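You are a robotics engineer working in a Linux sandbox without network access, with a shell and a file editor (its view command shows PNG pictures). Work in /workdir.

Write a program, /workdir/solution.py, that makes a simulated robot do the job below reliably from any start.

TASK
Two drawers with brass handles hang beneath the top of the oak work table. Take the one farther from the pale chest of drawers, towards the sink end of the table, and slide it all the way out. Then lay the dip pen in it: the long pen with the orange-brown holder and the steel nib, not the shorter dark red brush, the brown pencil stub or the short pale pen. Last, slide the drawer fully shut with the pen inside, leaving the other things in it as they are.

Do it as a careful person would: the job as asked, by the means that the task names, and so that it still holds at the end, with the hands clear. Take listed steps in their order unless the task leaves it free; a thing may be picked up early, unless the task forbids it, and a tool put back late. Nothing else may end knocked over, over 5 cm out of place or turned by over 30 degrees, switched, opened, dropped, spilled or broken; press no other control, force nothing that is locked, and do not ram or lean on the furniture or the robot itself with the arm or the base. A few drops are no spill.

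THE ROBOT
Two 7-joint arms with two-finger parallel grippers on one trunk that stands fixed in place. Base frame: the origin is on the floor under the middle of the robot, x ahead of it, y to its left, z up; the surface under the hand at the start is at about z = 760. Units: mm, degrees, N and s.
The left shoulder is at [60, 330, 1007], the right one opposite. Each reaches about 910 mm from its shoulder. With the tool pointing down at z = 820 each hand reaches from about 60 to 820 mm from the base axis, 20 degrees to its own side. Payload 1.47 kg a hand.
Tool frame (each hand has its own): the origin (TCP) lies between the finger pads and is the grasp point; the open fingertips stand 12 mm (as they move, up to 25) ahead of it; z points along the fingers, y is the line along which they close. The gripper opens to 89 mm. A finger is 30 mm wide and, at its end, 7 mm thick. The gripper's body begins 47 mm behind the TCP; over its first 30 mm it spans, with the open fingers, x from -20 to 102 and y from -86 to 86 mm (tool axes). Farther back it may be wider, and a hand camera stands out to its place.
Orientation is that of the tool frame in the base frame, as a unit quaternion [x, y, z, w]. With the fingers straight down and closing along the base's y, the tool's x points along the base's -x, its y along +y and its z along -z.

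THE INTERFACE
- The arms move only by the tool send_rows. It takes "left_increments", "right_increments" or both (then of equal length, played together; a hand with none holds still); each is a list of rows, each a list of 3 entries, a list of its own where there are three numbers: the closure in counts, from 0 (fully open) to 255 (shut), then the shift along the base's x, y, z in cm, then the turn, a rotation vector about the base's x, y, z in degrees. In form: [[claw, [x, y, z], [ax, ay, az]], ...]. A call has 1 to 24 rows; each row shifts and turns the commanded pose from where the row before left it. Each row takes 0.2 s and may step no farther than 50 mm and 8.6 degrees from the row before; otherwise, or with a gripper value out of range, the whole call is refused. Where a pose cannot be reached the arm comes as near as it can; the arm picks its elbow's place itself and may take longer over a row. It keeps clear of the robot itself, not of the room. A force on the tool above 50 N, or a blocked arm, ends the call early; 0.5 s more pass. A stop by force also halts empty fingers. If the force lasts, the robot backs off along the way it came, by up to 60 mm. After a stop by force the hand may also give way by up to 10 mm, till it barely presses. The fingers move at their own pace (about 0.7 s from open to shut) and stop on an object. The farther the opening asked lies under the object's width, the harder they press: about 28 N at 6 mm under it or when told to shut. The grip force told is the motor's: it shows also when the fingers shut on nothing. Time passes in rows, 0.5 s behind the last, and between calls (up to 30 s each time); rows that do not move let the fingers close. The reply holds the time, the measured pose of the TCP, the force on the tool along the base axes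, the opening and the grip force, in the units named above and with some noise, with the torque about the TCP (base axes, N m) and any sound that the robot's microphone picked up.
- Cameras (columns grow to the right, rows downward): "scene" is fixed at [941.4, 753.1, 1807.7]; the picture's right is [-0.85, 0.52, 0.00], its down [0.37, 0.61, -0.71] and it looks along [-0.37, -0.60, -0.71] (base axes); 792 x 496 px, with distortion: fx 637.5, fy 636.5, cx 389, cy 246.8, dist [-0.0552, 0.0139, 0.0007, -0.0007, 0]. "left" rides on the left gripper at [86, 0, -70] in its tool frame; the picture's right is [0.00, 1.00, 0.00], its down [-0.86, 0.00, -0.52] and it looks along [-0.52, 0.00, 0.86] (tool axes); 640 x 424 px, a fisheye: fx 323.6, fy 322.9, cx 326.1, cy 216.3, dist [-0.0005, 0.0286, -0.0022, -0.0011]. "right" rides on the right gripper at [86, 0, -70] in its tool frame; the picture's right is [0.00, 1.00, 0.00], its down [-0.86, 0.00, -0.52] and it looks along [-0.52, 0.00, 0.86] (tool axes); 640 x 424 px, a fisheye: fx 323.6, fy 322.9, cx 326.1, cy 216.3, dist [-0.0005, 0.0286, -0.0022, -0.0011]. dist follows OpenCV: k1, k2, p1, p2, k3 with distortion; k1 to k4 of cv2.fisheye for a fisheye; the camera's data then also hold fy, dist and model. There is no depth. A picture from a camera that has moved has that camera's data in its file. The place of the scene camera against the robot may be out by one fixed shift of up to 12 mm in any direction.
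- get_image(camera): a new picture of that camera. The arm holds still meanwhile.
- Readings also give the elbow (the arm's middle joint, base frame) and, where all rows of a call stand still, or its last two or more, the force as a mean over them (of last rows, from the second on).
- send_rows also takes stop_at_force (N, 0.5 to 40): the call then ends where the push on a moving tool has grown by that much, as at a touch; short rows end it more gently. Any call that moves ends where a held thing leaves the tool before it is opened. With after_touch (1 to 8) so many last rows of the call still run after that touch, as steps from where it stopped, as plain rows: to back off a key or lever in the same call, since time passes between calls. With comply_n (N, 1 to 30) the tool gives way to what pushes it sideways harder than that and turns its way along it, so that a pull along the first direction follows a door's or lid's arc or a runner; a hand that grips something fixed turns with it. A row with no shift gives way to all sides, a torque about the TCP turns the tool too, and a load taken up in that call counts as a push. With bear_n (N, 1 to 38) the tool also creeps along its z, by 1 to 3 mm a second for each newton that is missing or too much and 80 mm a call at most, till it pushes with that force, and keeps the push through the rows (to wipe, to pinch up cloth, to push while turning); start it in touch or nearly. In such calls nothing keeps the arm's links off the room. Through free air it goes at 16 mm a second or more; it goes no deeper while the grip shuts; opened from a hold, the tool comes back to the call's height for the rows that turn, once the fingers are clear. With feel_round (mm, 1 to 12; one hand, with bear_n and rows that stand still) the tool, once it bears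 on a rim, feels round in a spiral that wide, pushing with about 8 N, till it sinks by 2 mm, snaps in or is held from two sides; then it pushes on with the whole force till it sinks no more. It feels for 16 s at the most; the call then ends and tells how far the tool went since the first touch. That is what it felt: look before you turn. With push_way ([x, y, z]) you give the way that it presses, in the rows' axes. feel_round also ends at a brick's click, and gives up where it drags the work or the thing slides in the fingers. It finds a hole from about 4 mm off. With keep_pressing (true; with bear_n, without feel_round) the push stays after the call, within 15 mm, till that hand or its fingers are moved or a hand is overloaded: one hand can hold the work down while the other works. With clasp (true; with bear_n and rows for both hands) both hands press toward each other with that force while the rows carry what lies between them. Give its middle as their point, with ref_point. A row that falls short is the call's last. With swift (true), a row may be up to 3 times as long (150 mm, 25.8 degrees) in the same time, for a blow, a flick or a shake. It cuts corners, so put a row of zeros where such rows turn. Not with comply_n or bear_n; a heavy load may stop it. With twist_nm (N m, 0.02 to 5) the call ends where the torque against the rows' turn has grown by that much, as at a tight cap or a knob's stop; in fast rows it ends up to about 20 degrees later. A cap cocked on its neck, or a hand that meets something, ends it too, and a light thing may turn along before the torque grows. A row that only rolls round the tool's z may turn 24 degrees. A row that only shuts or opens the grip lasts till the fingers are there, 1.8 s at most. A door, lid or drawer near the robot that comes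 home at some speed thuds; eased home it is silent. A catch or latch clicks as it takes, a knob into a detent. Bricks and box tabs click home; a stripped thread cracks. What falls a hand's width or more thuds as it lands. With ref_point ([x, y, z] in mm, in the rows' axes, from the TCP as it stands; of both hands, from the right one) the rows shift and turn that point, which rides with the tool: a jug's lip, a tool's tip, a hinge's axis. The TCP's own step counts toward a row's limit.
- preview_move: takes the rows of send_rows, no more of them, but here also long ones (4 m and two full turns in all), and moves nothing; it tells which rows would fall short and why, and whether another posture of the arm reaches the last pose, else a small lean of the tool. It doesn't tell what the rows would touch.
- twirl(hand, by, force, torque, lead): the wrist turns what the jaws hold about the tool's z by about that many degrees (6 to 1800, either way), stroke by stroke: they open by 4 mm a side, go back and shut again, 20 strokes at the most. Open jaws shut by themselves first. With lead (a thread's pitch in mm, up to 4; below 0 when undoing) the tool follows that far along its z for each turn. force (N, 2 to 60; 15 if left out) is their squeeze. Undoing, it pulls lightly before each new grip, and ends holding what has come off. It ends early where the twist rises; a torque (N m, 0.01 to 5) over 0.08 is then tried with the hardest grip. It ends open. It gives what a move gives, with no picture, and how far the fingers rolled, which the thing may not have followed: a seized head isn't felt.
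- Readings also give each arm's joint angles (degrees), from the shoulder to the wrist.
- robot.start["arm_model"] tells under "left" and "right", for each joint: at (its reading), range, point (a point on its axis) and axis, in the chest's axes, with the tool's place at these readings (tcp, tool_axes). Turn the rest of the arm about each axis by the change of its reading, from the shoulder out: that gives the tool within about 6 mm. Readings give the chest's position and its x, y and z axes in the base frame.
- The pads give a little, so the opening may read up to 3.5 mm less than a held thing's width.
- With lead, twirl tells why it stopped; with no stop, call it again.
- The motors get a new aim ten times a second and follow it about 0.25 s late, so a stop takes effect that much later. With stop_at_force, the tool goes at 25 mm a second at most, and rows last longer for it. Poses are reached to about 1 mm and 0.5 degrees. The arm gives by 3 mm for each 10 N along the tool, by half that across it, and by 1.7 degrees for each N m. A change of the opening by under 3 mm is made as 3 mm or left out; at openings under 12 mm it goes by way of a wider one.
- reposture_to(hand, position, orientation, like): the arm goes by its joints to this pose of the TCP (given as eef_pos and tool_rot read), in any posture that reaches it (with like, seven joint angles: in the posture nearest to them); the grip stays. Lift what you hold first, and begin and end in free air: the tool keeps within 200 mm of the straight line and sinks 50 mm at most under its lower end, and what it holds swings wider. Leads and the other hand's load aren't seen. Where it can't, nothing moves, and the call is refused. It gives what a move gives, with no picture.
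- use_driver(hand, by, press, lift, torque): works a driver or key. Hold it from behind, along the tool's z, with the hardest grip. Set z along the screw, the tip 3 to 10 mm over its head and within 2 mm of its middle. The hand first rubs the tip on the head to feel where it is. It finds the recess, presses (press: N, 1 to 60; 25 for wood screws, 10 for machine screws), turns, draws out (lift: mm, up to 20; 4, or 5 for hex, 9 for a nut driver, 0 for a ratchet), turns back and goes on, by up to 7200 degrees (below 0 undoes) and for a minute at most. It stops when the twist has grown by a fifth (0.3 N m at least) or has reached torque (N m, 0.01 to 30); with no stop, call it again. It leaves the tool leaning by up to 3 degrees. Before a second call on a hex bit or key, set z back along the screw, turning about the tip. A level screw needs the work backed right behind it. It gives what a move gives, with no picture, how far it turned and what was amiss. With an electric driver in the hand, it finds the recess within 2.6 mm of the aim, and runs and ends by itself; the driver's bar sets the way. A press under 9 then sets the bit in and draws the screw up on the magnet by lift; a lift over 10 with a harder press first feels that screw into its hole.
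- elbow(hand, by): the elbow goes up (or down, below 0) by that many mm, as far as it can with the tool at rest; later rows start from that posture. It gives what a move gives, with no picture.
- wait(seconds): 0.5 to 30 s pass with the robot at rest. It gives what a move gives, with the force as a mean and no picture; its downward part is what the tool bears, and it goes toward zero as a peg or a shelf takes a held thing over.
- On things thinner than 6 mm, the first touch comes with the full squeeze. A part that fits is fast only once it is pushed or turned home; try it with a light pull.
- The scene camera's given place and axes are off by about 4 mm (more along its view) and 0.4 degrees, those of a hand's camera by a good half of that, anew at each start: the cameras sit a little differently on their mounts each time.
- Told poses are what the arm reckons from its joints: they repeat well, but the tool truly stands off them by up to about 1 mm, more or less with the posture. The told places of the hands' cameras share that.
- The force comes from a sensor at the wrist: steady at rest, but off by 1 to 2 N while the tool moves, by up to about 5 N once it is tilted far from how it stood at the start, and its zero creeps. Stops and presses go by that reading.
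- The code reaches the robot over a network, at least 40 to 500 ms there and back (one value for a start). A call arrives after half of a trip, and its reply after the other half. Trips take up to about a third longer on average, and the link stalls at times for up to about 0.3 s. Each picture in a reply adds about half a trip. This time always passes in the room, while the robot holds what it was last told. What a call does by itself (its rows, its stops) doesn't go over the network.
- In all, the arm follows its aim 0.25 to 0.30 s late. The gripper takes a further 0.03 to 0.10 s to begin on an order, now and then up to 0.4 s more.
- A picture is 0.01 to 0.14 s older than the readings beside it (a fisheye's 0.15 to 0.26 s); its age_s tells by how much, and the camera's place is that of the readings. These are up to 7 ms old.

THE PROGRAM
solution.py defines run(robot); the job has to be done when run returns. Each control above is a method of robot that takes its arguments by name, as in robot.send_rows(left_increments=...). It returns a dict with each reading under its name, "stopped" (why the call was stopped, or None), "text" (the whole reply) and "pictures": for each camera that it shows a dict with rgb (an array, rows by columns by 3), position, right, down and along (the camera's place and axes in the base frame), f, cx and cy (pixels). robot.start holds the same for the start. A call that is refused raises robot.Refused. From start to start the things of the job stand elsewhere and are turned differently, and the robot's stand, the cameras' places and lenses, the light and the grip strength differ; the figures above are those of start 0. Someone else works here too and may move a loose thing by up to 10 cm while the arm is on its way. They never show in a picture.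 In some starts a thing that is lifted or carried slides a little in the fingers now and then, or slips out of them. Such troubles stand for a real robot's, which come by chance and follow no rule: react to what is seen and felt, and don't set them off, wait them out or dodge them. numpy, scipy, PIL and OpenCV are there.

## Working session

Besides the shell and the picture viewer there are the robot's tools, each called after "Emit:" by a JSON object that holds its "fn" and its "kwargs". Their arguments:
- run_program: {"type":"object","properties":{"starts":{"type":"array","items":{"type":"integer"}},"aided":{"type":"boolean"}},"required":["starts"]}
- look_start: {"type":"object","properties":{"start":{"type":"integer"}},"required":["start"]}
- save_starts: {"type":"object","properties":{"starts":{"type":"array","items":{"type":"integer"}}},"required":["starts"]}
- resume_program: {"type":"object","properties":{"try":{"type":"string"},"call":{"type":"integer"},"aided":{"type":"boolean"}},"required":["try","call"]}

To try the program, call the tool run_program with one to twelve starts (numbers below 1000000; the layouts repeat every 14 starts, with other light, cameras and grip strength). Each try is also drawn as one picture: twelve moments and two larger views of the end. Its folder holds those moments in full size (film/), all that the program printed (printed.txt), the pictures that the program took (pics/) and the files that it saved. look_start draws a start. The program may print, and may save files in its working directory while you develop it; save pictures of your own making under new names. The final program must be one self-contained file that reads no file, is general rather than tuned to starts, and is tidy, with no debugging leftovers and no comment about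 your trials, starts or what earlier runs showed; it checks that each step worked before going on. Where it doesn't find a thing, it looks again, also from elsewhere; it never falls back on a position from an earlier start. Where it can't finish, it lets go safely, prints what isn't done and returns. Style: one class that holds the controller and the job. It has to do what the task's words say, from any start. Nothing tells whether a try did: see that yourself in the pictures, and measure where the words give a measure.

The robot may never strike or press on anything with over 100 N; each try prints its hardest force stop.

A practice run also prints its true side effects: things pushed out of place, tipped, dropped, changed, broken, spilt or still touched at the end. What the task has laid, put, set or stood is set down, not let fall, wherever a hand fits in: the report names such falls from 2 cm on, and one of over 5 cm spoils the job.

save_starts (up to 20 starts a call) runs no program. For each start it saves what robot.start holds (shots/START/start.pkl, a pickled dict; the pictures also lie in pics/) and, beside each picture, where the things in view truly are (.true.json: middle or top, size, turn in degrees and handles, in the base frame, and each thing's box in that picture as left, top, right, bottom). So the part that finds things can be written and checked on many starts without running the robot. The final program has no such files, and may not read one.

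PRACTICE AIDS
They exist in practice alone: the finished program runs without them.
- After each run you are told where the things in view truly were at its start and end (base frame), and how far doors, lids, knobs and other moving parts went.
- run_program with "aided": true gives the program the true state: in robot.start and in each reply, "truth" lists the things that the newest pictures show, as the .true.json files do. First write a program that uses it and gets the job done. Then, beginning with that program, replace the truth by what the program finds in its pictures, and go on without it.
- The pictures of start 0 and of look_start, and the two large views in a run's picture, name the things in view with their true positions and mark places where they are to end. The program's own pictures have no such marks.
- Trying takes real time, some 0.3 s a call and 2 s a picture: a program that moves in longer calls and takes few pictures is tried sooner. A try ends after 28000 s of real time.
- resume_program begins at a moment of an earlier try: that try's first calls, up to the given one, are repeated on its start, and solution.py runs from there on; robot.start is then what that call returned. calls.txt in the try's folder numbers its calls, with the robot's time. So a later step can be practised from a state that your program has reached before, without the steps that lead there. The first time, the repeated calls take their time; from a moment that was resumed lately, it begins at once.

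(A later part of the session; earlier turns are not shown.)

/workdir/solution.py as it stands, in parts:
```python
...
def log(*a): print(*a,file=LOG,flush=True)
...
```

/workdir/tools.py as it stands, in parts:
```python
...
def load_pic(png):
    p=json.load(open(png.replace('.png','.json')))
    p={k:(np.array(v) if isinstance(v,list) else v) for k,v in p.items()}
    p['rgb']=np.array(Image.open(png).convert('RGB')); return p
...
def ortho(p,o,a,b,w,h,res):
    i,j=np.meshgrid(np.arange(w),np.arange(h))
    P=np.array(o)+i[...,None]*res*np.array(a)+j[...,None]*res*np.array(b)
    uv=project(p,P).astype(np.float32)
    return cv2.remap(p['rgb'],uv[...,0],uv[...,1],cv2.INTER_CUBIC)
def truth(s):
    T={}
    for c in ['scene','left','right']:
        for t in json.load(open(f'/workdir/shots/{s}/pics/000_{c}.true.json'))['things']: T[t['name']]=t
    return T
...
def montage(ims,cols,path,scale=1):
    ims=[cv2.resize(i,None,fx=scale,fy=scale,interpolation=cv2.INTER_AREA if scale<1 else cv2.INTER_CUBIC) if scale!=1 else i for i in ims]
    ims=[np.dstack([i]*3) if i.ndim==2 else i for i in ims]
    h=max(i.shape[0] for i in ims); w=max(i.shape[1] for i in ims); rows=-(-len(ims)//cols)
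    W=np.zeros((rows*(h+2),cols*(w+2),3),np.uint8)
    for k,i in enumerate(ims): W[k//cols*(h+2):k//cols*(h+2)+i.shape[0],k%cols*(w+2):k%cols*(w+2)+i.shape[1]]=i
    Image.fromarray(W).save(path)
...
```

```bash
cd /workdir && cat src/20_vision.py src/30_drawer.py
```

```text
    # ------------------------------------------------------------------ pictures

    @staticmethod
    def project(picture, points):
        """Pixels of points in a hand's fisheye picture; far outside it for points out of view."""
        rays = (points - picture["position"]) @ np.column_stack([picture[k] for k in ("right", "down", "along")])
        off_axis = np.hypot(rays[..., 0], rays[..., 1]) + 1e-9
        angle = np.arctan2(off_axis, rays[..., 2])
        scale = np.minimum(angle, 1.5) * np.polyval([*picture["dist"][::-1], 1], np.minimum(angle, 1.5) ** 2) / off_axis
        return rays[..., :2] * scale[..., None] * [picture["f"], picture["fy"]] + [picture["cx"], picture["cy"]]

    def masked(self, hand, picture):
        """The picture with a mask of the pixels that show the room and not the hand itself."""
        height, width = picture["rgb"].shape[:2]
        mask = np.zeros((height, width), np.uint8)
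        cv2.circle(mask, (int(picture["cx"]), int(picture["cy"])), int(1.08 * picture["f"]), 1, -1)
        half = self.gap(hand) / 2
        parts = [((-20, 20), (-55, 55), (-70, -45))]
        for side in (-1, 1):
            parts.append(((-17, 17), (side * (half - 2), side * (half + 12)), (-35, FINGERTIP + 2 - half ** 2 / 170)))
            parts.append(((-17, 17), (side * (half - 8), side * (half + 30)), (-60, -10 - half ** 2 / 170)))
        for part in parts:
            corners = self.position(hand) + np.array(list(itertools.product(*part))) @ self.rotation(hand).T
            cv2.fillConvexPoly(mask, cv2.convexHull(self.project(picture, corners).astype(np.int32)), 0)
        return dict(picture, mask=cv2.erode(mask, np.ones((13, 13), np.uint8)))

    def look(self, hand):
        self.rest(hand, 1)
        return self.masked(hand, self.robot.get_image(camera=hand)["pictures"][hand])

    def rectify(self, picture, corner, across, down, shape):
        """The picture as it lies on a plane, sampled in steps of `across` and `down`; and where it is valid."""
        rows, columns = np.indices(shape)
        pixels = self.project(picture, corner + columns[..., None] * across + rows[..., None] * down).astype(np.float32)
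        colour = cv2.remap(picture["rgb"].astype(np.float32), pixels, None, cv2.INTER_LINEAR, None, cv2.BORDER_REPLICATE)
        return colour, cv2.remap(picture["mask"], pixels, None, cv2.INTER_NEAREST) > 0

    def from_above(self, picture, corner, shape, step):
        """A level view whose columns and rows follow the table's first two axes from `corner` (table frame)."""
        return self.rectify(picture, self.to_base(corner), self.axes[:, 0] * step, self.axes[:, 1] * step, shape)

    @staticmethod
    def grain(colour, fine, coarse):
        grey = np.log(colour.mean(2) + 8)
        return cv2.GaussianBlur(grey, (0, 0), fine) - cv2.GaussianBlur(grey, (0, 0), coarse)

    @staticmethod
    def likeness(first, second, window):
        """Normalised correlation of two grain pictures in a sliding window."""
        both, one, two = (cv2.blur(a * b, window) for a, b in ((first, second), (first, first), (second, second)))
        return both / np.sqrt((np.abs(one) + 1e-5) * (np.abs(two) + 1e-5))

    def seen_as(self, reference, picture, view, corner, step, rise):
        """The level `view` of `picture` as `reference` would see it if all lay `rise` above that level."""
        mine, other = ((self.to_table(p["position"]) - corner) / step for p in (reference, picture))
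        near, far = 1 - rise / step / mine[2], 1 / (1 - rise / step / other[2])
        offset = other[:2] + (mine[:2] * (1 - near) - other[:2]) * far
        warp = np.column_stack([np.eye(2) * near * far, offset])
        return cv2.warpAffine(view, warp, view.shape[::-1], flags=cv2.INTER_LINEAR | cv2.WARP_INVERSE_MAP)

    # ------------------------------------------------------------------ finding the table

    def plank_direction(self, pictures):
        """The level direction that most lines follow: that of the table's planks and front edge."""
        places, slopes = [], []
        for picture in pictures:
            corner = np.array([*picture["position"][:2] - 500, TABLE_TOP])
            colour, valid = self.rectify(picture, corner, np.array([2.0, 0, 0]), np.array([0, 2.0, 0]), (500, 500))
            grey = cv2.GaussianBlur(np.log(colour.mean(2) + 8), (0, 0), 1.0)
            rows, columns = np.nonzero(ndimage.binary_erosion(valid, iterations=4))
            slope = np.column_stack([cv2.Sobel(grey, -1, *order)[rows, columns] for order in ((1, 0), (0, 1))])
            places.append(np.column_stack([columns, rows]) + self.random.random((len(rows), 2)))
            slopes.append(slope / (np.linalg.norm(slope, axis=1, keepdims=True) + 0.3))

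        def straightness(degrees):
            normal = self.turn(UP, degrees)[:2, 1]
            return sum((np.bincount((place @ normal + 800).astype(int), slope @ normal) ** 2).sum()
                       for place, slope in zip(places, slopes))

        rough = max(np.arange(0.25, 180, 1.0), key=straightness)
        return self.turn(UP, max(rough + np.arange(-1, 1, 0.07), key=straightness))[:, 0]

    def table_edge(self, pairs):
        """Which way the table lies along the second axis and where it ends, or None.

        Only what lies at the height of the table top looks the same from two places."""
        step, cells = 2.0, 800
        middle = self.to_table(np.mean([pair[0]["position"] for pair in pairs], 0))
        corner = np.array([middle[0] - step * cells / 2, middle[1] - step * cells / 2, TABLE_TOP])
        top = np.zeros((cells, cells), bool)
        for pair in pairs:
            first, valid = self.from_above(pair[0], corner, top.shape, step)
            second, also = self.from_above(pair[1], corner, top.shape, step)
            first, second = self.grain(first, 0.7, 2.5), self.grain(second, 0.7, 2.5)
            alike = [self.likeness(first, self.seen_as(*pair, second, corner, step, rise), (25, 7))
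                     for rise in (0, -14, -28, -50)]
            top |= (alike[0] > 0.45) & (np.argmax(alike, 0) == 0) & valid & also
        wide = ndimage.binary_opening(top, np.ones((13, 25))).sum(1) * step > 120
        across = corner[1] + step * np.flatnonzero(wide)
        if len(across) * step < 60:
            return None
        side = np.sign(np.median(across))
        return side, side * np.min((side * across)[side * across > 0])

    def find_table(self):
        """Set the table frame, with its origin on the front edge."""
        before = {hand: self.masked(hand, self.now["pictures"][hand]) for hand in HANDS}
        for _ in range(4):
            along = self.plank_direction(before.values())
            across = np.cross(UP, along)
            self.axes = np.column_stack([along, across, UP])
            pairs = []
            for hand in HANDS:
                self.shift(hand, -45 * np.sign(across @ self.position(hand)) * across + 10 * UP)
                pairs.append((before[hand], self.look(hand)))
            edge = self.table_edge(pairs)
            if edge:
                side, place = edge
                self.origin = across * place
                self.axes = np.column_stack([-side * along, -side * across, UP])
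                return
            for hand in HANDS:
                twirl = -70 * np.sign(self.now[hand + "_joint angles"][6]) * (self.chain(hand, self.joints(hand)[None])[3][0, 6] @ UP)
                self.move(hand, self.position(hand) + 15 * UP, self.turn(UP, twirl) @ self.rotation(hand))
                before[hand] = self.look(hand)
        raise RuntimeError("the table's front edge is not to be seen")

    # ------------------------------------------------------------------ finding the handle

    def bars_in(self, picture, middle, reach, step):
        """Middles (table frame) of brass bars seen on the upright plane through `middle`, the clearest first.

        Brass is yellower than the oak above, below and beside it."""
        shape = int(110 / step), int(2 * reach / step)
        corner = middle - [reach, 0, 55]
        colour, valid = self.rectify(picture, self.to_base(corner), self.axes[:, 0] * step, UP * step, shape)

        def cells(length):
            return int(round(length / step))

        def yellowness(length, height):
            red, green, blue = cv2.split(cv2.blur(colour, (cells(length) | 1, cells(height) | 1)))
            return np.clip((green - blue) / np.maximum(red - blue, 0.25 * red + 5), 0, 1)

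        def moved(values, along, up):
            return ndimage.shift(values, (-cells(up), -cells(along)), order=0, mode="nearest")

        hue = yellowness(BAR_LENGTH / 4, 7)
        parts = [moved(hue, part * BAR_LENGTH, 0) for part in (-0.33, -0.11, 0.11, 0.33)]
        around = np.max([moved(hue, *place) for place in ((0, 18), (0, -18), (BAR_LENGTH * 0.75, 0), (-BAR_LENGTH * 0.75, 0))], 0)
        score = (np.min(parts, 0) + np.mean(parts, 0)) / 2 - around
        score[~ndimage.minimum_filter(valid, (1, cells(BAR_LENGTH * 0.9)), mode="constant")] = 0
        peaks = np.argwhere((score > 0.05) & (score == ndimage.maximum_filter(score, (cells(60), cells(200)))))
        bars = []
        for row, column in sorted(peaks, key=lambda peak: -score[tuple(peak)]):
            across = yellowness(BAR_LENGTH * 0.7, 1)[:, column]
            near = np.abs(np.arange(shape[0]) - row) * step < 9
            weight = np.maximum(across - (across[near].max() + around[row, column]) / 2, 0) * near
            if weight.any():
                bars.append(corner + [column * step, 0, weight @ np.arange(shape[0]) / weight.sum() * step])
        return bars

    def crossing(self, pictures, marks):
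        """Where the lines of sight through a mark (table frame) of each picture meet, and their miss."""
        eyes = self.to_table([picture["position"] for picture in pictures])
        rays = marks - eyes
        rays /= np.linalg.norm(rays, axis=1, keepdims=True)
        flat = np.eye(3) - rays[:, :, None] * rays[:, None]
        point = np.linalg.solve(flat.sum(0), np.einsum("kij,kj->i", flat, eyes))
        return point, np.linalg.norm(flat[0] @ (point - eyes[0]))

    def find_handle(self):
        """Move the table frame's origin to the handle nearest the sink end: the leftmost, seen from the front."""
        hand = max(HANDS, key=lambda h: self.to_table(self.arms[h]["point"][0]) @ [1, -0.1, 0])
        shoulder = self.to_table(self.arms[hand]["point"][0])
        bars = []
        for along in shoulder[0] + np.array([350, 500, 150, -50, -300, -500]):
            choices = []
            for out, lean, veer in itertools.product((210, 280), (22, 34), (-20, 0, 20)):
                tool = self.axes @ self.turn(UP, veer) @ self.turn([1, 0, 0], -lean) @ self.tool_frame(-UP, [0, 1, 0])
                places = [self.to_base([along + step, out, 870 - step / 2]) for step in (-50, 50)]
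                choices.append((hand, [(place, tool) for place in places], abs(veer) / 15 + (34 - lean) / 20))
            choice = self.go_to_best(choices)
            if not choice:
                continue
            pictures = [self.look(hand)]
            self.move(hand, *choice[1][1])
            pictures.append(self.look(hand))
            seen = [self.bars_in(picture, self.bar + [along, 0, 0], 750, 1.5) for picture in pictures]
            for marks in itertools.product(*seen):
                bar, miss = self.crossing(pictures, np.array(marks))
                if miss < 5 and abs(bar[1] - self.bar[1]) < 50 and abs(bar[2] - self.bar[2]) < 25:
                    bars.append(bar)
            places = [bar[0] for bar in bars]
            if bars and (np.ptp(places) > 2 * DRAWER_OUTER or max(places) < along + 100):
                bar = max(bars, key=lambda found: found[0])
                self.origin = self.to_base((bar - self.bar) * [1, 1, 0])
                return
        raise RuntimeError("no brass handle is to be seen under the table top")

    def measure_bar(self, hand, expected, tool):
        """The bar's middle (table frame) from two close looks, one above the other; None if it is not there."""
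        pictures = []
        for rise in (20, -20):
            self.move(hand, self.to_base(expected) - STAND_BACK * tool[:, 2] + rise * UP, tool)
            pictures.append(self.look(hand))
        depths = np.arange(-35, 35.1, 1.0)
        fits = []
        for depth in depths:
            corner = self.to_base(expected + [-110, depth - BAR_STANDOFF, -38])
            (first, valid), (second, also) = (self.rectify(p, corner, self.axes[:, 0], UP, (70, 220)) for p in pictures)
            alike = self.likeness(self.grain(first, 0.7, 2.5), self.grain(second, 0.7, 2.5), (15, 9))
            fits.append(np.sum(alike * (valid & also)) / max(np.sum(valid & also), 3000))
        if max(fits) < 0.25:
            return None
        weight = np.maximum(np.array(fits) - 0.8 * max(fits), 0)
        plane = expected + [0, weight @ depths / weight.sum(), 0]
        bars = [bar for picture in pictures for bar in self.bars_in(picture, plane, 130, 0.5)[:1]]
        return np.mean(bars, 0) if bars and np.ptp(bars, axis=0).max() < 12 else None

    # ------------------------------------------------------------------ working the drawer

    @staticmethod
    def hand_points(gap):
        """Points on the hand (tool frame): first those on the fingertips, then the rest."""
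        def filled(*sides):
            return list(itertools.product(*(np.linspace(a, b, int(abs(b - a) / 7) + 2) for a, b in sides)))

        half = gap / 2
        tips, rest = [], []
        for side in (-1, 1):
            tips += filled((-15, 15), (side * half, side * (half + 7)), (FINGERTIP - 5, FINGERTIP))
            rest += filled((-15, 15), (side * half, side * (half + 11)), (-12, FINGERTIP - 14))
            rest += filled((-15, 15), (side * half, side * (half + 22)), (-30, -14))
            rest += filled((-15, 15), (side * 40, side * (60 + half * 0.6)), (-75, -45))
        rest += filled((-22, 22), (-50, 50), (-52, -47)) + filled((-38, 38), (-52, 52), (-105, -100))
        rest += filled((-60, -25), (-25, 25), (-85, -80)) + filled((75, 114), (-19, 19), (-90, -62))
        return np.array(tips), np.array(rest)

    def face_bar(self, start, end):
        """Bring the hand that can best take the bar from `start` to `end` (mm out) before it; its tool axes too."""
        body = np.vstack(self.hand_points(BAR_GAP))
        choices = []
        for pitch, veer, side in itertools.product((2, 9), (-20, -10, 0, 10, 20), (-1, 1)):
            tool = self.turn(UP, veer) @ self.turn([1, 0, 0], pitch) @ self.tool_frame(np.array([0, -1.0, 0]), [side, 0, 0])
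            points = self.bar + (body - [0, 0, 4]) @ tool.T
            if self.box_distance(points, [-500, -500, DRAWER_RIM + 3], [500, 0, TABLE_TOP]).min() < 4:
                continue
            tool = self.axes @ tool
            first, last = (self.to_base(self.bar + [0, out, 0]) for out in (start, end))
            back = STAND_BACK * tool[:, 2]
            places = [first - back + self.way_in(start), first - back - 20 * UP, first, last, last - back - 20 * UP,
                      last - back + self.way_in(end)]
            choices += [(hand, [(place, tool) for place in places], abs(veer) / 10) for hand in HANDS]
        choice = self.go_to_best(choices)
        if not choice:
            raise RuntimeError("neither arm can follow the drawer's handle")
        return choice[0], choice[1][0][1]

    def way_in(self, out):
        """From before the bar to free air: away from the table, or up where the drawer stands far out."""
        return 110 * UP if out > 100 else 50 * self.axes[:, 1] + 20 * UP

    def sight_bar(self, hand, tool, out):
        """Measure the bar where it should stand `out` mm out, looking again from a little aside."""
        self.grip(hand, LOOK_GAP)
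        for aside in ([0, 0, 0], [25, 10, 0], [-25, 10, 0]):
            bar = self.measure_bar(hand, self.bar + [0, out, 0] + aside, tool)
            if bar is not None:
                return bar
        raise RuntimeError("the drawer's handle is not where it should be")

    def take_bar(self, hand, tool, bar):
        """Close the fingers on the bar from above and below; tell whether they hold it."""
        grasp = self.to_base(bar) - (4 + 15 * abs(tool[:, 2] @ self.axes[:, 0])) * tool[:, 2]
        self.grip(hand, BAR_GAP)
        self.move(hand, grasp - 50 * tool[:, 2], tool)
        if not self.move(hand, grasp, tool, step=4, stop_at_force=4):
            self.shift(hand, -4 * tool[:, 2])
        if np.linalg.norm(grasp - self.position(hand)) > 12:
            return False
        self.grip(hand, 0, comply_n=3)
        return 5 < self.gap(hand) < 16

    def leave_bar(self, hand):
        self.grip(hand, BAR_GAP)
        self.shift(hand, -40 * self.rotation(hand)[:, 2], step=15)

    def slide(self, hand, distance, effort):
        """Slide the held bar out (or in, below 0), the last stretch slowly; tell whether it met a stop."""
        way = np.sign(distance) * self.axes[:, 1]
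        if abs(distance) > 18 and not self.shift(hand, way * (abs(distance) - 15), step=5, stop_at_force=effort + 8, comply_n=6):
            return True
        return not self.shift(hand, way * 34, step=1.45, stop_at_force=effort, comply_n=6)

    def work_drawer(self, goal):
        """Slide the drawer to its stop, which should lie `goal` mm out, and see that it stays there."""
        hand, tool = self.face_bar(self.pulled, goal)
        bar = self.sight_bar(hand, tool, self.pulled)
        if not self.pulled:
            self.origin = self.to_base([bar[0], bar[1] + BAR_INSET, 0])
            self.bar[2] = bar[2]
            bar = self.bar.copy()
        for effort in (8, 12, 16, 20, 25):
            before, stopped = bar[1], False
            if self.take_bar(hand, tool, bar):
                held = self.position(hand)
                stopped = self.slide(hand, goal - self.pulled, effort)
                self.pulled += (self.position(hand) - held) @ self.axes[:, 1]
            self.leave_bar(hand)
            bar = self.sight_bar(hand, tool, self.pulled)
            self.pulled = bar[1] - self.bar[1]
            short = (goal - self.pulled) * (1 if goal else -1)
            if stopped and (short < 2.5 or (short < 12 and abs(bar[1] - before) < 1)):
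                self.shift(hand, self.way_in(goal) + 20 * UP)
                self.pulled = max(self.pulled, 0) if goal else 0.0
                return hand
        raise RuntimeError(f"the drawer stays {self.pulled:.0f} mm out")
```

```bash
cd /workdir && cat src/40_map.py src/50_pen.py src/9_run.txt src/9_collect.txt tools.py
```

```text
    # ------------------------------------------------------------------ mapping what lies about

    def level_at(self, place):
        return DRAWER_FLOOR if place[1] > 0 else TABLE_TOP

    def survey(self, place):
        """Three looks down on a place (table frame) on the table or in the drawer; none if no arm gets there."""
        centre = np.array([place[0], place[1], self.level_at(place)])
        height = 290 if place[1] < 0 else 340
        choices = []
        for hand in HANDS:
            away = centre - self.to_table(self.arms[hand]["point"][0])
            away = away * [1, 1, 0] / np.hypot(*away[:2])
            for veer, lean in itertools.product((-60, -30, 0, 30, 60), (-12, 0, 12, 24, 36)):
                ahead = self.turn(UP, veer) @ away
                tool = self.axes @ self.tool_frame(np.tan(np.radians(lean)) * ahead - UP, -ahead)
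                eye = centre + height * (UP - np.tan(np.radians(lean + 16)) * ahead)
                path = [(self.to_base(eye + aside) - tool @ CAMERA, tool) for aside in ([0, -25, 0], [-30, 22, 0], [30, 22, 0])]
                choices.append((hand, path, (lean + 12) / 10 + abs(veer) / 100))
        choice = self.go_to_best(choices)
        if not choice:
            return []
        hand, path, _ = choice
        if self.gap(hand) < FULL_GAP - 5:
            self.grip(hand, FULL_GAP)
        pictures = [self.look(hand)]
        for pose in path[1:]:
            self.move(hand, *pose)
            pictures.append(self.look(hand))
        self.chart(pictures, centre)
        return pictures

    def relief(self, pictures, corner, shape):
        """Points (table frame) that stand above the level of `corner`, by sweeping a plane through the pictures."""
        views = [self.from_above(picture, corner, shape, 1.0) for picture in pictures]
        grains = [self.grain(colour, 0.8, 3.0) * valid for colour, valid in views]
        rises = np.concatenate([np.arange(-3, 45, 3.0), np.arange(45, 150, 2.5)])
        fits = np.array([np.mean([self.likeness(grains[0], self.seen_as(pictures[0], picture, grain, corner, 1.0, rise), (11, 11))
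                                  for picture, grain in zip(pictures[1:], grains[1:])], 0) for rise in rises])
        rise, fit = rises[fits.argmax(0)].astype(np.float32), fits.max(0)
        steady = cv2.dilate(rise, np.ones((3, 3))) - cv2.erode(rise, np.ones((3, 3))) < 8
        sure = (fit > 0.72) & (fit > fits[:3].max(0) + 0.12) & steady & views[0][1]
        labels = ndimage.label(sure)[0]
        rows, columns = np.nonzero(sure & (np.bincount(labels.ravel())[labels] > 40))
        ground = corner + np.column_stack([columns, rows, 0 * rows])
        eye = self.to_table(pictures[0]["position"])
        return ground + (eye - ground) * (rise[rows, columns] / (eye[2] - corner[2]))[:, None]

    def surfaces(self):
        """Masks of the map's cells on the table top and on the open drawer's floor."""
        rows, columns = np.indices(MAP_SHAPE) * MAP_STEP
        along, out = columns + MAP_CORNER[0], rows + MAP_CORNER[1]
        return out < 0, (out >= 0) & (out < self.pulled - DRAWER_FRONT) & (np.abs(along) < DRAWER_INNER)

    @staticmethod
    def cells(points):
        index = np.round((points[..., :2] - MAP_CORNER) / MAP_STEP).astype(int)
        return np.clip(index[..., 1], 0, MAP_SHAPE[0] - 1), np.clip(index[..., 0], 0, MAP_SHAPE[1] - 1)

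    def chart(self, pictures, centre):
        """Enter into the map how high things stand round `centre`, and where there is bare oak."""
        surface = self.surfaces()[int(centre[1] > 0)]
        rows, columns = np.indices(MAP_SHAPE) * MAP_STEP
        near = np.maximum(abs(columns + MAP_CORNER[0] - centre[0]), abs(rows + MAP_CORNER[1] - centre[1])) < 300
        views = [self.from_above(picture, [*MAP_CORNER, centre[2]], MAP_SHAPE, MAP_STEP) for picture in pictures]
        odd, seen = np.zeros(MAP_SHAPE), np.zeros(MAP_SHAPE)
        for colour, valid in views:
            valid = valid & surface & near
            red, green, blue = cv2.split(cv2.GaussianBlur(colour, (0, 0), 0.7) + 2)
            hue, depth = (green - blue) / np.maximum(red - blue, 0.1 * red), (red - blue) / red
            oak = (abs(hue - np.median(hue[valid])) < 0.16) & (depth > 0.5 * np.median(depth[valid]))
            odd += valid & ~(oak & (red > 0.2 * np.median(red[valid])))
            seen += valid
        labels = ndimage.label(2 * odd > seen)[0]
        specks = np.bincount(labels.ravel())[labels] < 8
        self.bare[seen > 0] = ((labels == 0) | specks)[seen > 0]
        self.clutter[seen == len(pictures)] = 0
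        points = self.relief(pictures, centre - [380, 380, 0], (760, 760))
        points = points[(surface & near)[self.cells(points)]]
        np.maximum.at(self.clutter, self.cells(points), points[:, 2] - centre[2])

    def ground(self, pen):
        """Maps without the pen: the top of whatever is there, and the distance to all that is not bare oak."""
        table, floor = self.surfaces()
        own = np.ones(MAP_SHAPE, bool)
        own[self.cells(self.pen_points(pen))] = False
        from_pen = ndimage.distance_transform_edt(own) * MAP_STEP
        clutter = np.where((from_pen < 13) & (self.clutter < 16), 0, self.clutter)
        bare = (self.bare | (from_pen < 8)) & (table | floor) & (clutter < 7)
        top = np.where(table, TABLE_TOP, np.where(floor, DRAWER_FLOOR, DRAWER_RIM)) + clutter * (table | floor)
        return top, ndimage.distance_transform_edt(bare) * MAP_STEP

    # ------------------------------------------------------------------ finding the pen

    @staticmethod
    def pen_points(pen):
        """Points along a pen, which is its middle (table frame) and its direction from nib to tail."""
        return pen[0] + np.linspace(-PEN_HALF, PEN_HALF, 65)[:, None] * pen[1]

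    def pens_in(self, picture, centre, reach, step, headings):
        """(score, middle, direction) of what looks like the pen round `centre`, the likeliest first.

        The holder is a long ridge redder than both its sides; the steel carries it on, grey or dark."""
        half = int((reach + PEN_HALF + 40) / step)
        colour, valid = self.from_above(picture, centre - [half * step, half * step, 0], (2 * half + 1,) * 2, step)
        logs = np.log(colour + 6)
        layers = cv2.merge([logs @ np.float32([1, -0.8, -0.2]), logs.mean(2), valid.astype(np.float32)])
        inner = int(reach / step)

        def at(values, along, aside=0):
            row, column = half + round(aside / step), half + round(along / step)
            return values[row - inner:row + inner + 1, column - inner:column + inner + 1]

        found = []
        for heading in headings:
            turned = cv2.warpAffine(layers, cv2.getRotationMatrix2D((half, half), heading, 1), valid.shape)
            warm, light, known = cv2.split(cv2.blur(turned, (round(24 / step) | 1, round(2.5 / step) | 1)))

            def ridge(values, along):
                return at(values, along) - np.maximum(at(values, along, 8), at(values, along, -8))

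            holder = [ridge(warm, along) / part for along, part in ((-14, 1), (10, 1), (38, 0.85), (76, 0.55))]
            steel = [np.minimum((at(warm, -14) - at(warm, along)) / 1.5,
                                np.maximum(ridge(-warm, along), 0) * 2 + np.maximum(ridge(-light, along), 0) / 2 + 0.03)
                     for along in (-40, -66)]
            score = np.min(holder + steel, 0) + np.mean(holder + steel, 0) / 2 - np.maximum(ridge(warm, 116), 0) / 2
            score *= np.min([at(known, along) for along in (-66, -40, -14, 10, 38, 70)], 0) > 0.6
            axes = self.turn(UP, heading)
            for _ in range(3):
                row, column = np.unravel_index(score.argmax(), score.shape)
                found.append((score[row, column], centre + axes @ [column - inner, row - inner, 0] * step, axes[:, 0]))
                cv2.circle(score, (int(column), int(row)), int(60 / step), 0, -1)
        pens = []
        for pen in sorted(found, key=lambda entry: -entry[0]):
            if pen[0] > 0.06 and all(np.linalg.norm(pen[1] - other[1]) > 40 for other in pens):
                pens.append(pen)
        return pens


def run(robot):
    PenIntoDrawer(robot).do_job()

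import time, functools, traceback
LOG=open('log.txt','w')
def log(*a): print(*a,file=LOG,flush=True)
def short(v):
    if isinstance(v,np.ndarray): return str(np.round(v,1).tolist()) if v.size<8 else 'arr'
    if isinstance(v,dict): return 'dict'
    if isinstance(v,(list,tuple)): return '('+','.join(short(x) for x in v[:4])+')'
    if isinstance(v,float): return '%.1f'%v
    return str(v)[:30]
def wrap(name):
    f=getattr(PenIntoDrawer,name)
    def g(self,*a,**k):
        t=time.process_time(); r=f(self,*a,**k)
        h=a[0] if a and isinstance(a[0],str) else None
        log(self.now['time'],name,short(a),k or '','->',short(r),*( [short(self.to_table(self.position(h))),short(self.force(h)),self.gap(h),short(np.degrees(self.joints(h)).round())] if h else []),(self.now['stopped'] or '')[:60],'cpu %.1f'%(time.process_time()-t))
        return r
    setattr(PenIntoDrawer,name,g)
for name in 'table_edge bars_in measure_bar take_bar slide go repose go_to_best move shift grip'.split(): wrap(name)
def run(robot):
    J=PenIntoDrawer(robot)
    try:
        J.find_table(); log('TABLE',J.origin,J.axes[:,1])
        J.find_handle(); log('HANDLE',J.to_base(J.bar))
        hand=J.work_drawer(DRAWER_TRAVEL); log('BAR',J.to_base(J.bar),J.pulled)
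        J.grip(hand,FULL_GAP)
        J.park('left')
        h='right'
        def views(c,height,name,heads=(-90,-45,0,-135)):
            ch=[]
            for head in heads:
                for lean in (0,15):
                    d=J.turn(UP,head)[:,0]; tool=J.axes@J.tool_frame(-UP+d*np.tan(np.radians(lean)),-d)
                    eye=J.to_base(c-d*height*.3+height*UP); p=eye-tool@[86,0,-70]
                    ch.append((h,[(p+J.axes@o,tool) for o in ([0,0,0],[0,50,0],[50,25,0])],lean/10+abs(head+90)/90))
            c=J.go_to_best(ch)
            log(name,c is not None)
            if c:
                for pose in c[1]: J.move(h,*pose); J.look(h)
        views(np.array([-30,130,646.]),340,'DRAWER')
        views(np.array([-400,-300,760.]),340,'WIDE')
        T=[t for t in J.robot.get_image(camera='right')['truth'] if t['name']=='dip pen'][0]
        c=J.to_table(T['centre']); log('PEN',T['centre'],T['yaw'])
        views(c,250,'PEN')
        d=J.turn(UP,T['yaw'])[:,0]; J.grip(h,40)
        ch=[]
        for sg in (1,-1):
            for lean in (0,15,-15):
                tool=J.tool_frame(-UP+d*np.tan(np.radians(lean)),d*sg); ch.append((h,[(np.array(T['centre'])+UP*z,tool) for z in (190,120,75)],abs(lean)/10))
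        c=J.go_to_best(ch)
        if c:
            for pose in c[1][1:]: J.move(h,*pose); J.look(h)
        hand=J.work_drawer(0)
    except Exception: log(traceback.format_exc()); print('FAILED',traceback.format_exc()[-300:])
import numpy as np, cv2, pickle, json, glob
from PIL import Image
def load_pic(png):
    p=json.load(open(png.replace('.png','.json')))
    p={k:(np.array(v) if isinstance(v,list) else v) for k,v in p.items()}
    p['rgb']=np.array(Image.open(png).convert('RGB')); return p
def project(p,P):
    d=np.asarray(P,float)-p['position']
    x,y,z=d@p['right'],d@p['down'],d@p['along']; k=p['dist']
    if p['model']=='fisheye':
        r=np.hypot(x,y)+1e-9; t=np.arctan2(r,z); t2=t*t
        s=t*(1+t2*(k[0]+t2*(k[1]+t2*(k[2]+t2*k[3]))))/r
        a,b=x*s,y*s; bad=t>1.35
    else:
        bad=z<1; z=np.maximum(z,1); a,b=x/z,y/z; r2=a*a+b*b; bad=bad|(r2>1.2)
        s=1+r2*(k[0]+r2*(k[1]+r2*k[4]))
        a,b=a*s+2*k[2]*a*b+k[3]*(r2+2*a*a), b*s+k[2]*(r2+2*b*b)+2*k[3]*a*b
    return np.where(bad[...,None],-1e4,np.stack([p['f']*a+p['cx'],p['fy']*b+p['cy']],-1))
def ray(p,uv):
    uv=np.asarray(uv,float).reshape(-1,1,2); K=np.array([[p['f'],0,p['cx']],[0,p['fy'],p['cy']],[0,0,1]])
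    n=(cv2.fisheye.undistortPoints(uv,K,p['dist']) if p['model']=='fisheye' else cv2.undistortPoints(uv,K,p['dist'])).reshape(-1,2)
    d=n[:,:1]*p['right']+n[:,1:]*p['down']+p['along']; return d/np.linalg.norm(d,axis=1,keepdims=True)
def ortho(p,o,a,b,w,h,res):
    i,j=np.meshgrid(np.arange(w),np.arange(h))
    P=np.array(o)+i[...,None]*res*np.array(a)+j[...,None]*res*np.array(b)
    uv=project(p,P).astype(np.float32)
    return cv2.remap(p['rgb'],uv[...,0],uv[...,1],cv2.INTER_CUBIC)
def truth(s):
    T={}
    for c in ['scene','left','right']:
        for t in json.load(open(f'/workdir/shots/{s}/pics/000_{c}.true.json'))['things']: T[t['name']]=t
    return T
def tframe(s):
    t=truth(s%14)['pen drawer']; n=np.array(t['axis']); n/=np.linalg.norm(n); u=np.array([n[1],-n[0],0]); h=np.array(t['handles'][0]); return h,u,n
def start(s): return pickle.load(open(f'/workdir/shots/{s}/start.pkl','rb'))
def montage(ims,cols,path,scale=1):
    ims=[cv2.resize(i,None,fx=scale,fy=scale,interpolation=cv2.INTER_AREA if scale<1 else cv2.INTER_CUBIC) if scale!=1 else i for i in ims]
    ims=[np.dstack([i]*3) if i.ndim==2 else i for i in ims]
    h=max(i.shape[0] for i in ims); w=max(i.shape[1] for i in ims); rows=-(-len(ims)//cols)
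    W=np.zeros((rows*(h+2),cols*(w+2),3),np.uint8)
    for k,i in enumerate(ims): W[k//cols*(h+2):k//cols*(h+2)+i.shape[0],k%cols*(w+2):k%cols*(w+2)+i.shape[1]]=i
    Image.fromarray(W).save(path)
def tri(obs):
    A=np.zeros((3,3));b=np.zeros(3)
    for p,uv in obs:
        d=ray(p,uv)[0]; M=np.eye(3)-np.outer(d,d); A+=M; b+=M@p['position']
    return np.linalg.solve(A,b)
class Fake:
    Refused=ValueError
    def __init__(s,d): s.start=d
def job(s,known=True):
    import core
    J=core.PenIntoDrawer(Fake(start(s)))
    if known:
        h,u,n=tframe(s); J.axes=np.column_stack([u,n,[0,0,1]]); J.origin=(h+10*n)*[1,1,0]
    return J

def pic(J,f,gap=89):
    p=load_pic(f); from scipy.spatial.transform import Rotation as Rot
    z=p['along']*.8555+p['down']*.5178; y=p['right']; R=np.column_stack([np.cross(y,z),y,z])
    J.now=dict(J.now,right_eef_pos=p['position']-R@[86,0,-70],right_tool_rot=Rot.from_matrix(R).as_quat(),right_finger_gap=gap)
    return J.masked('right',p)
def showmap(J,u0=-850,u1=260,n0=-700,n1=300):
    import core
    r0,c0=J.cells(np.array([u0,n0,0.])); r1,c1=J.cells(np.array([u1,n1,0.]))
    h=J.clutter[r0:r1,c0:c1]; b=J.bare[r0:r1,c0:c1]
    im=cv2.applyColorMap(np.clip(np.sqrt(np.maximum(h,0)/120)*255,0,255).astype(np.uint8),cv2.COLORMAP_JET)[...,::-1].copy()
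    im[h<=0]=np.where(b[h<=0,None],220,90); return im
```

```bash
cd /workdir && ls runs/005_start4/pics runs/005_start8/pics | tr '\n' ' '; grep -E "^(DRAWER|WIDE|PEN|TABLE|HANDLE|BAR)" runs/005_start*/log.txt; python3 -c "
from tools import *
import glob
fs=sorted(glob.glob('runs/005_start4/pics/*right.png'))[-11:]
print(fs)
montage([np.array(Image.open(f).convert('RGB')) for f in fs],3,'/tmp/a.png',0.8)
"
```

```text
runs/005_start4/pics: 000_left.json 000_left.png 000_right.json 000_right.png 000_scene.json 000_scene.png 003_left.json 003_left.png 007_right.json 007_right.png 014_left.json 014_left.png 018_left.json 018_left.png 028_left.json 028_left.png 032_left.json 032_left.png 051_left.json 051_left.png 054_left.json 054_left.png 066_right.json 066_right.png 069_right.json 069_right.png 073_right.json 073_right.png 074_right.json 074_right.png 081_right.json 081_right.png 084_right.json 084_right.png  runs/005_start8/pics: 000_left.json 000_left.png 000_right.json 000_right.png 000_scene.json 000_scene.png 003_left.json 003_left.png 007_right.json 007_right.png 014_right.json 014_right.png 018_right.json 018_right.png 023_right.json 023_right.png 026_right.json 026_right.png 031_right.json 031_right.png 035_right.json 035_right.png 044_right.json 044_right.png 047_right.json 047_right.png 067_right.json 067_right.png 070_right.json 070_right.png 084_right.json 084_right.png 087_right.json 087_right.png 090_right.json 090_right.png 096_right.json 096_right.png 099_right.json 099_right.png 103_right.json 103_right.png 104_right.json 104_right.png 110_right.json 110_right.png 113_right.json 113_right.png 116_right.json 116_right.png 123_right.json 123_right.png 127_right.json 127_right.png runs/005_start4/log.txt:TABLE [ 340.39994895 -339.33222727   -0.        ]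 [-0.70821663  0.70599519  0.        ]
runs/005_start4/log.txt:HANDLE [732.54936104  39.8866953  681.        ]
runs/005_start4/log.txt:BAR [751.95729687  26.54062444 682.20266012] 320.13467093994973
runs/005_start4/log.txt:DRAWER False
runs/005_start4/log.txt:WIDE True
runs/005_start4/log.txt:PEN [731.0, -646.0, 764.0] 130.0
runs/005_start4/log.txt:PEN False
runs/005_start8/log.txt:TABLE [ 1.61642600e-01 -4.63071919e+02 -0.00000000e+00] [-3.49065843e-04  9.99999939e-01  0.00000000e+00]
runs/005_start8/log.txt:HANDLE [ 547.91793104 -472.88071647  681.        ]
runs/005_start8/log.txt:BAR [ 551.67993605 -507.27189152  681.69639416] 319.8821507899348
runs/005_start8/log.txt:DRAWER True
runs/005_start8/log.txt:WIDE True
runs/005_start8/log.txt:PEN [234.0, -771.0, 764.0] -101.0
runs/005_start8/log.txt:PEN True
['runs/005_start4/pics/000_right.png', 'runs/005_start4/pics/007_right.png', 'runs/005_start4/pics/066_right.png', 'runs/005_start4/pics/069_right.png', 'runs/005_start4/pics/073_right.png', 'runs/005_start4/pics/074_right.png', 'runs/005_start4/pics/081_right.png', 'runs/005_start4/pics/084_right.png']
```

View /tmp/a.png

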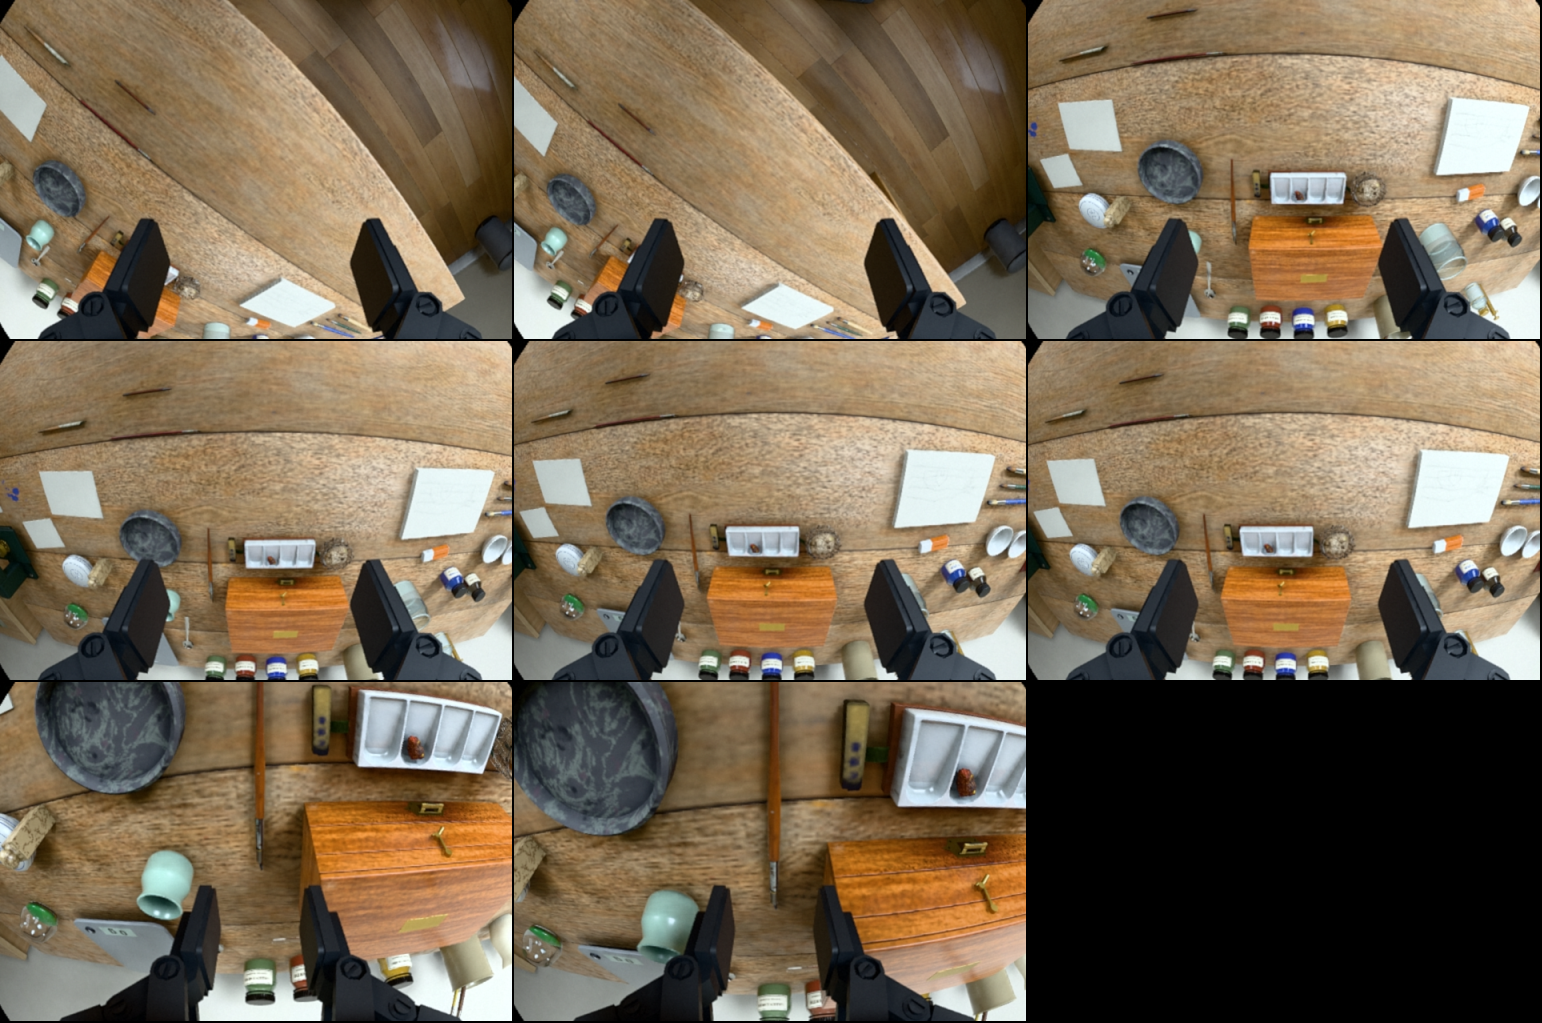

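```bash
cd /workdir && python3 -c "
from tools import *
T=truth(4)
print([ (k, v.get('size')) for k,v in T.items() if any(w in k for w in ('pen','brush','quill'))])
print(T['dip pen'])
"; cat > feat.py <<'E'
from tools import *
import sys
def patch(p,c,d,z=763.5):
    d=np.array(d); e=np.cross([0,0,1],d); o=np.array([c[0],c[1],z])-120*d-16*e
    return ortho(p,o,d,e,480,64,0.5)
rows=[];ims=[]
for s,fs in [(4,sorted(glob.glob('runs/005_start4/pics/0[6-9]*right.png'))),(8,sorted(glob.glob('runs/005_start8/pics/*right.png'))[-11:])]+[(s,[f'shots/{s}/pics/000_right.png']) for s in range(0,20,2)]:
    T=truth(s)
    for f in fs:
        p=load_pic(f); line=[]
        for name in [k for k in T if k=='dip pen' or 'brush' in k.split()][:2]:
            t=T[name]; a=np.radians(t['yaw']); d=[np.cos(a),np.sin(a),0]
            ims.append(patch(p,t['centre'],d))
print([k for k in T if k=='dip pen' or 'brush' in k.split()])
montage(ims,4,'/tmp/a.png',0.9)
E
python3 feat.py
```

```text
[('pen drawer', None), ('dip pen', [191.0, 8.0, 7.0]), ('brown pencil stub', [74.0, 4.0, 4.0]), ('fine red brush', [147.0, 3.0, 3.0]), ('quill pen', [110.0, 7.0, 6.0])]
{'name': 'dip pen', 'centre': [731.0, -646.0, 764.0], 'size': [191.0, 8.0, 7.0], 'yaw': 130.0, 'tilt': 0, 'foot_top_z': [760.0, 767.0], 'box': [92, 266, 143, 324]}
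['dip pen', 'fine red brush']
```

View /tmp/a.png

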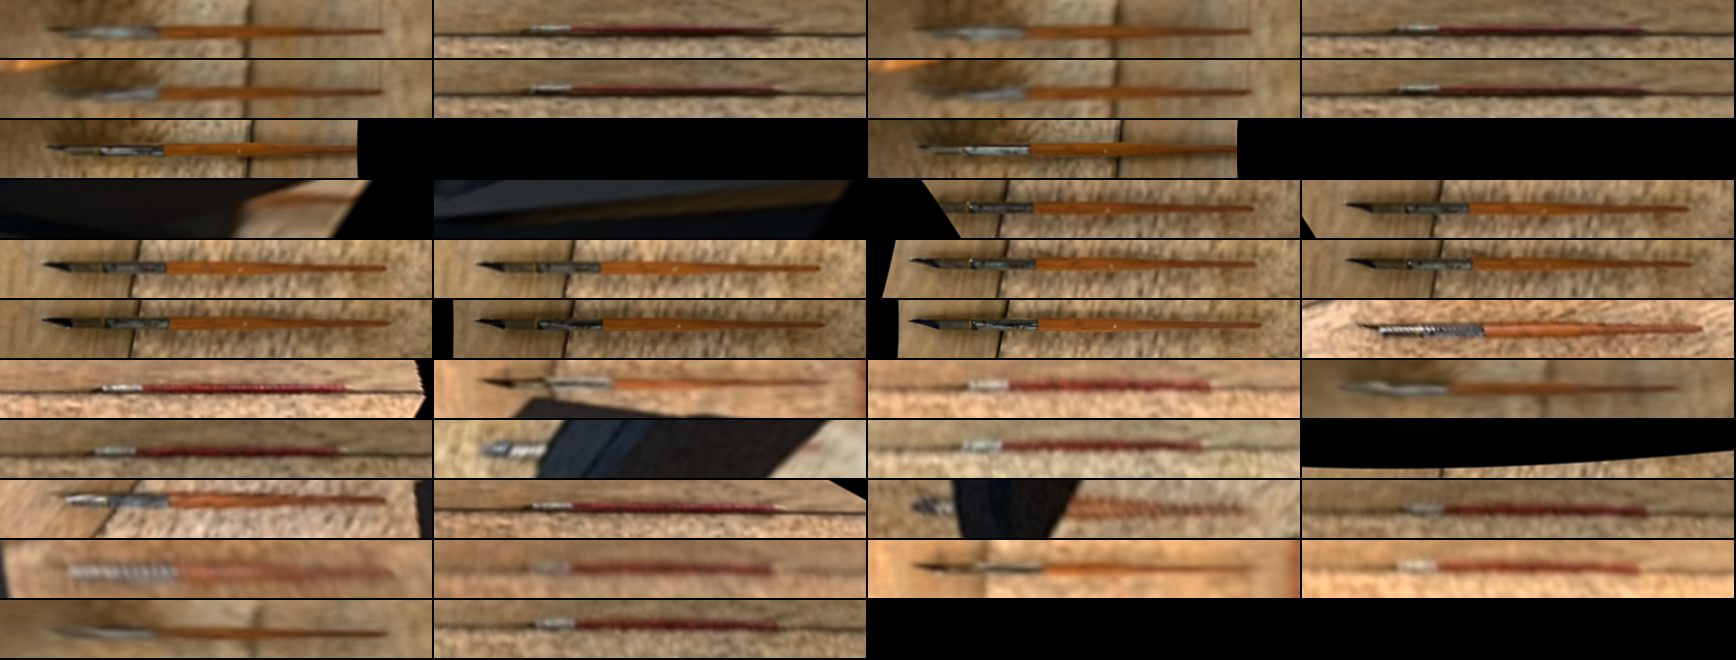

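```bash
cd /workdir && cat > feat.py <<'E'
from tools import *
import sys
def patch(p,c,d,z=763.5):
    d=np.array(d); e=np.cross([0,0,1],d); o=np.array([c[0],c[1],z])-120*d-16*e
    return ortho(p,o,d,e,480,65,0.5)
for s,fs in [(4,sorted(glob.glob('runs/005_start4/pics/0[6-9]*right.png'))[::2]),(8,sorted(glob.glob('runs/005_start8/pics/*right.png'))[-8::2])]+[(s,[f'shots/{s}/pics/000_right.png']) for s in range(0,20)]:
    T=truth(s)
    for f in fs:
        p=load_pic(f); line=[]
        for name in ['dip pen','fine red brush']:
            if name not in T: continue
            t=T[name]; a=np.radians(t['yaw']); d=[np.cos(a),np.sin(a),0]
            im=patch(p,t['centre'],d).astype(float)
            if im[:,200:320].mean(2).min()<12: line.append(' '*38); continue
            L=np.log(im+6)[:,200:320].mean(1)
            bg=(L[:12].mean(0)+L[-12:].mean(0))/2
            D=(L[16:49]-bg).sum(0)*.5
            pk=(L[16:49]-bg)[np.argmax((L[16:49]-bg)@[1,-.5,-.5])]
            line.append('%s R-G %5.1f G-B %5.1f pk %5.2f %5.2f  '%(name[:3],D[0]-D[1],D[1]-D[2],pk[0]-pk[1],pk[1]-pk[2]))
        print(s,*line)
E
python3 feat.py
```

```text
4 dip R-G   2.6 G-B   4.5 pk  0.40  0.82   fin R-G   3.1 G-B   1.4 pk  0.72  0.21  
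4 dip R-G   2.6 G-B   4.2 pk  0.39  0.76   fin R-G   2.2 G-B   1.0 pk  0.30  0.51  
4                                                                              
8 dip R-G   3.0 G-B   5.3 pk  0.42  0.79  
8 dip R-G   2.9 G-B   5.0 pk  0.41  0.75  
8 dip R-G   2.9 G-B   5.7 pk  0.41  0.93  
8 dip R-G   3.0 G-B   6.5 pk  0.42  1.05  
0 dip R-G   2.5 G-B   2.8 pk  0.32  0.53   fin R-G   3.7 G-B  -0.1 pk  1.02  0.12  
1 dip R-G   1.3 G-B   0.3 pk  0.12  0.06   fin R-G   2.5 G-B   0.1 pk  0.50  0.11  
2 dip R-G   1.9 G-B   2.1 pk  0.31  0.35   fin R-G   3.0 G-B   0.1 pk  0.57  0.06  
3 dip R-G   2.1 G-B   0.8 pk  0.23  0.13  
4 dip R-G   2.2 G-B   2.6 pk  0.34  0.42   fin R-G   3.5 G-B  -0.0 pk  0.78  0.02  
5                                        fin R-G   2.9 G-B  -0.9 pk  0.94 -0.12  
6 dip R-G   0.1 G-B   0.0 pk  0.08  0.02   fin R-G   3.1 G-B   0.2 pk  0.59  0.07  
7 dip R-G   2.4 G-B   0.9 pk  0.18  0.08   fin R-G   2.3 G-B  -0.0 pk  0.40  0.02  
8                                       
9 dip R-G   2.8 G-B   6.1 pk  0.39  0.88   fin R-G   3.8 G-B   0.2 pk  0.94  0.21  
10 dip R-G   2.8 G-B   2.5 pk  0.40  0.40   fin R-G   3.3 G-B  -0.1 pk  0.69  0.04  
11 dip R-G   0.3 G-B   0.8 pk  0.05  0.10   fin R-G   2.1 G-B   0.3 pk  0.34  0.10  
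12                                        fin R-G   3.4 G-B   0.5 pk  0.66  0.13  
13 dip R-G   3.0 G-B   2.6 pk  0.27  0.28   fin R-G   3.3 G-B   0.7 pk  0.71  0.16  
14 dip R-G   1.8 G-B  -0.0 pk  0.16  0.02   fin R-G   2.1 G-B   0.1 pk  0.37  0.04  
15 dip R-G  -0.1 G-B   0.3 pk  0.02  0.01   fin R-G   3.3 G-B   0.7 pk  0.72  0.17  
16 dip R-G   1.9 G-B   2.4 pk  0.29  0.41   fin R-G   2.4 G-B   0.5 pk  0.43  0.14  
17                                        fin R-G   0.8 G-B  -0.3 pk  0.42 -0.03  
18 dip R-G   2.1 G-B   2.7 pk  0.34  0.48   fin R-G   3.4 G-B  -0.0 pk  0.71  0.03  
19 dip R-G   2.7 G-B   1.5 pk  0.29  0.26   fin R-G   3.2 G-B  -0.3 pk  0.82 -0.05  
```

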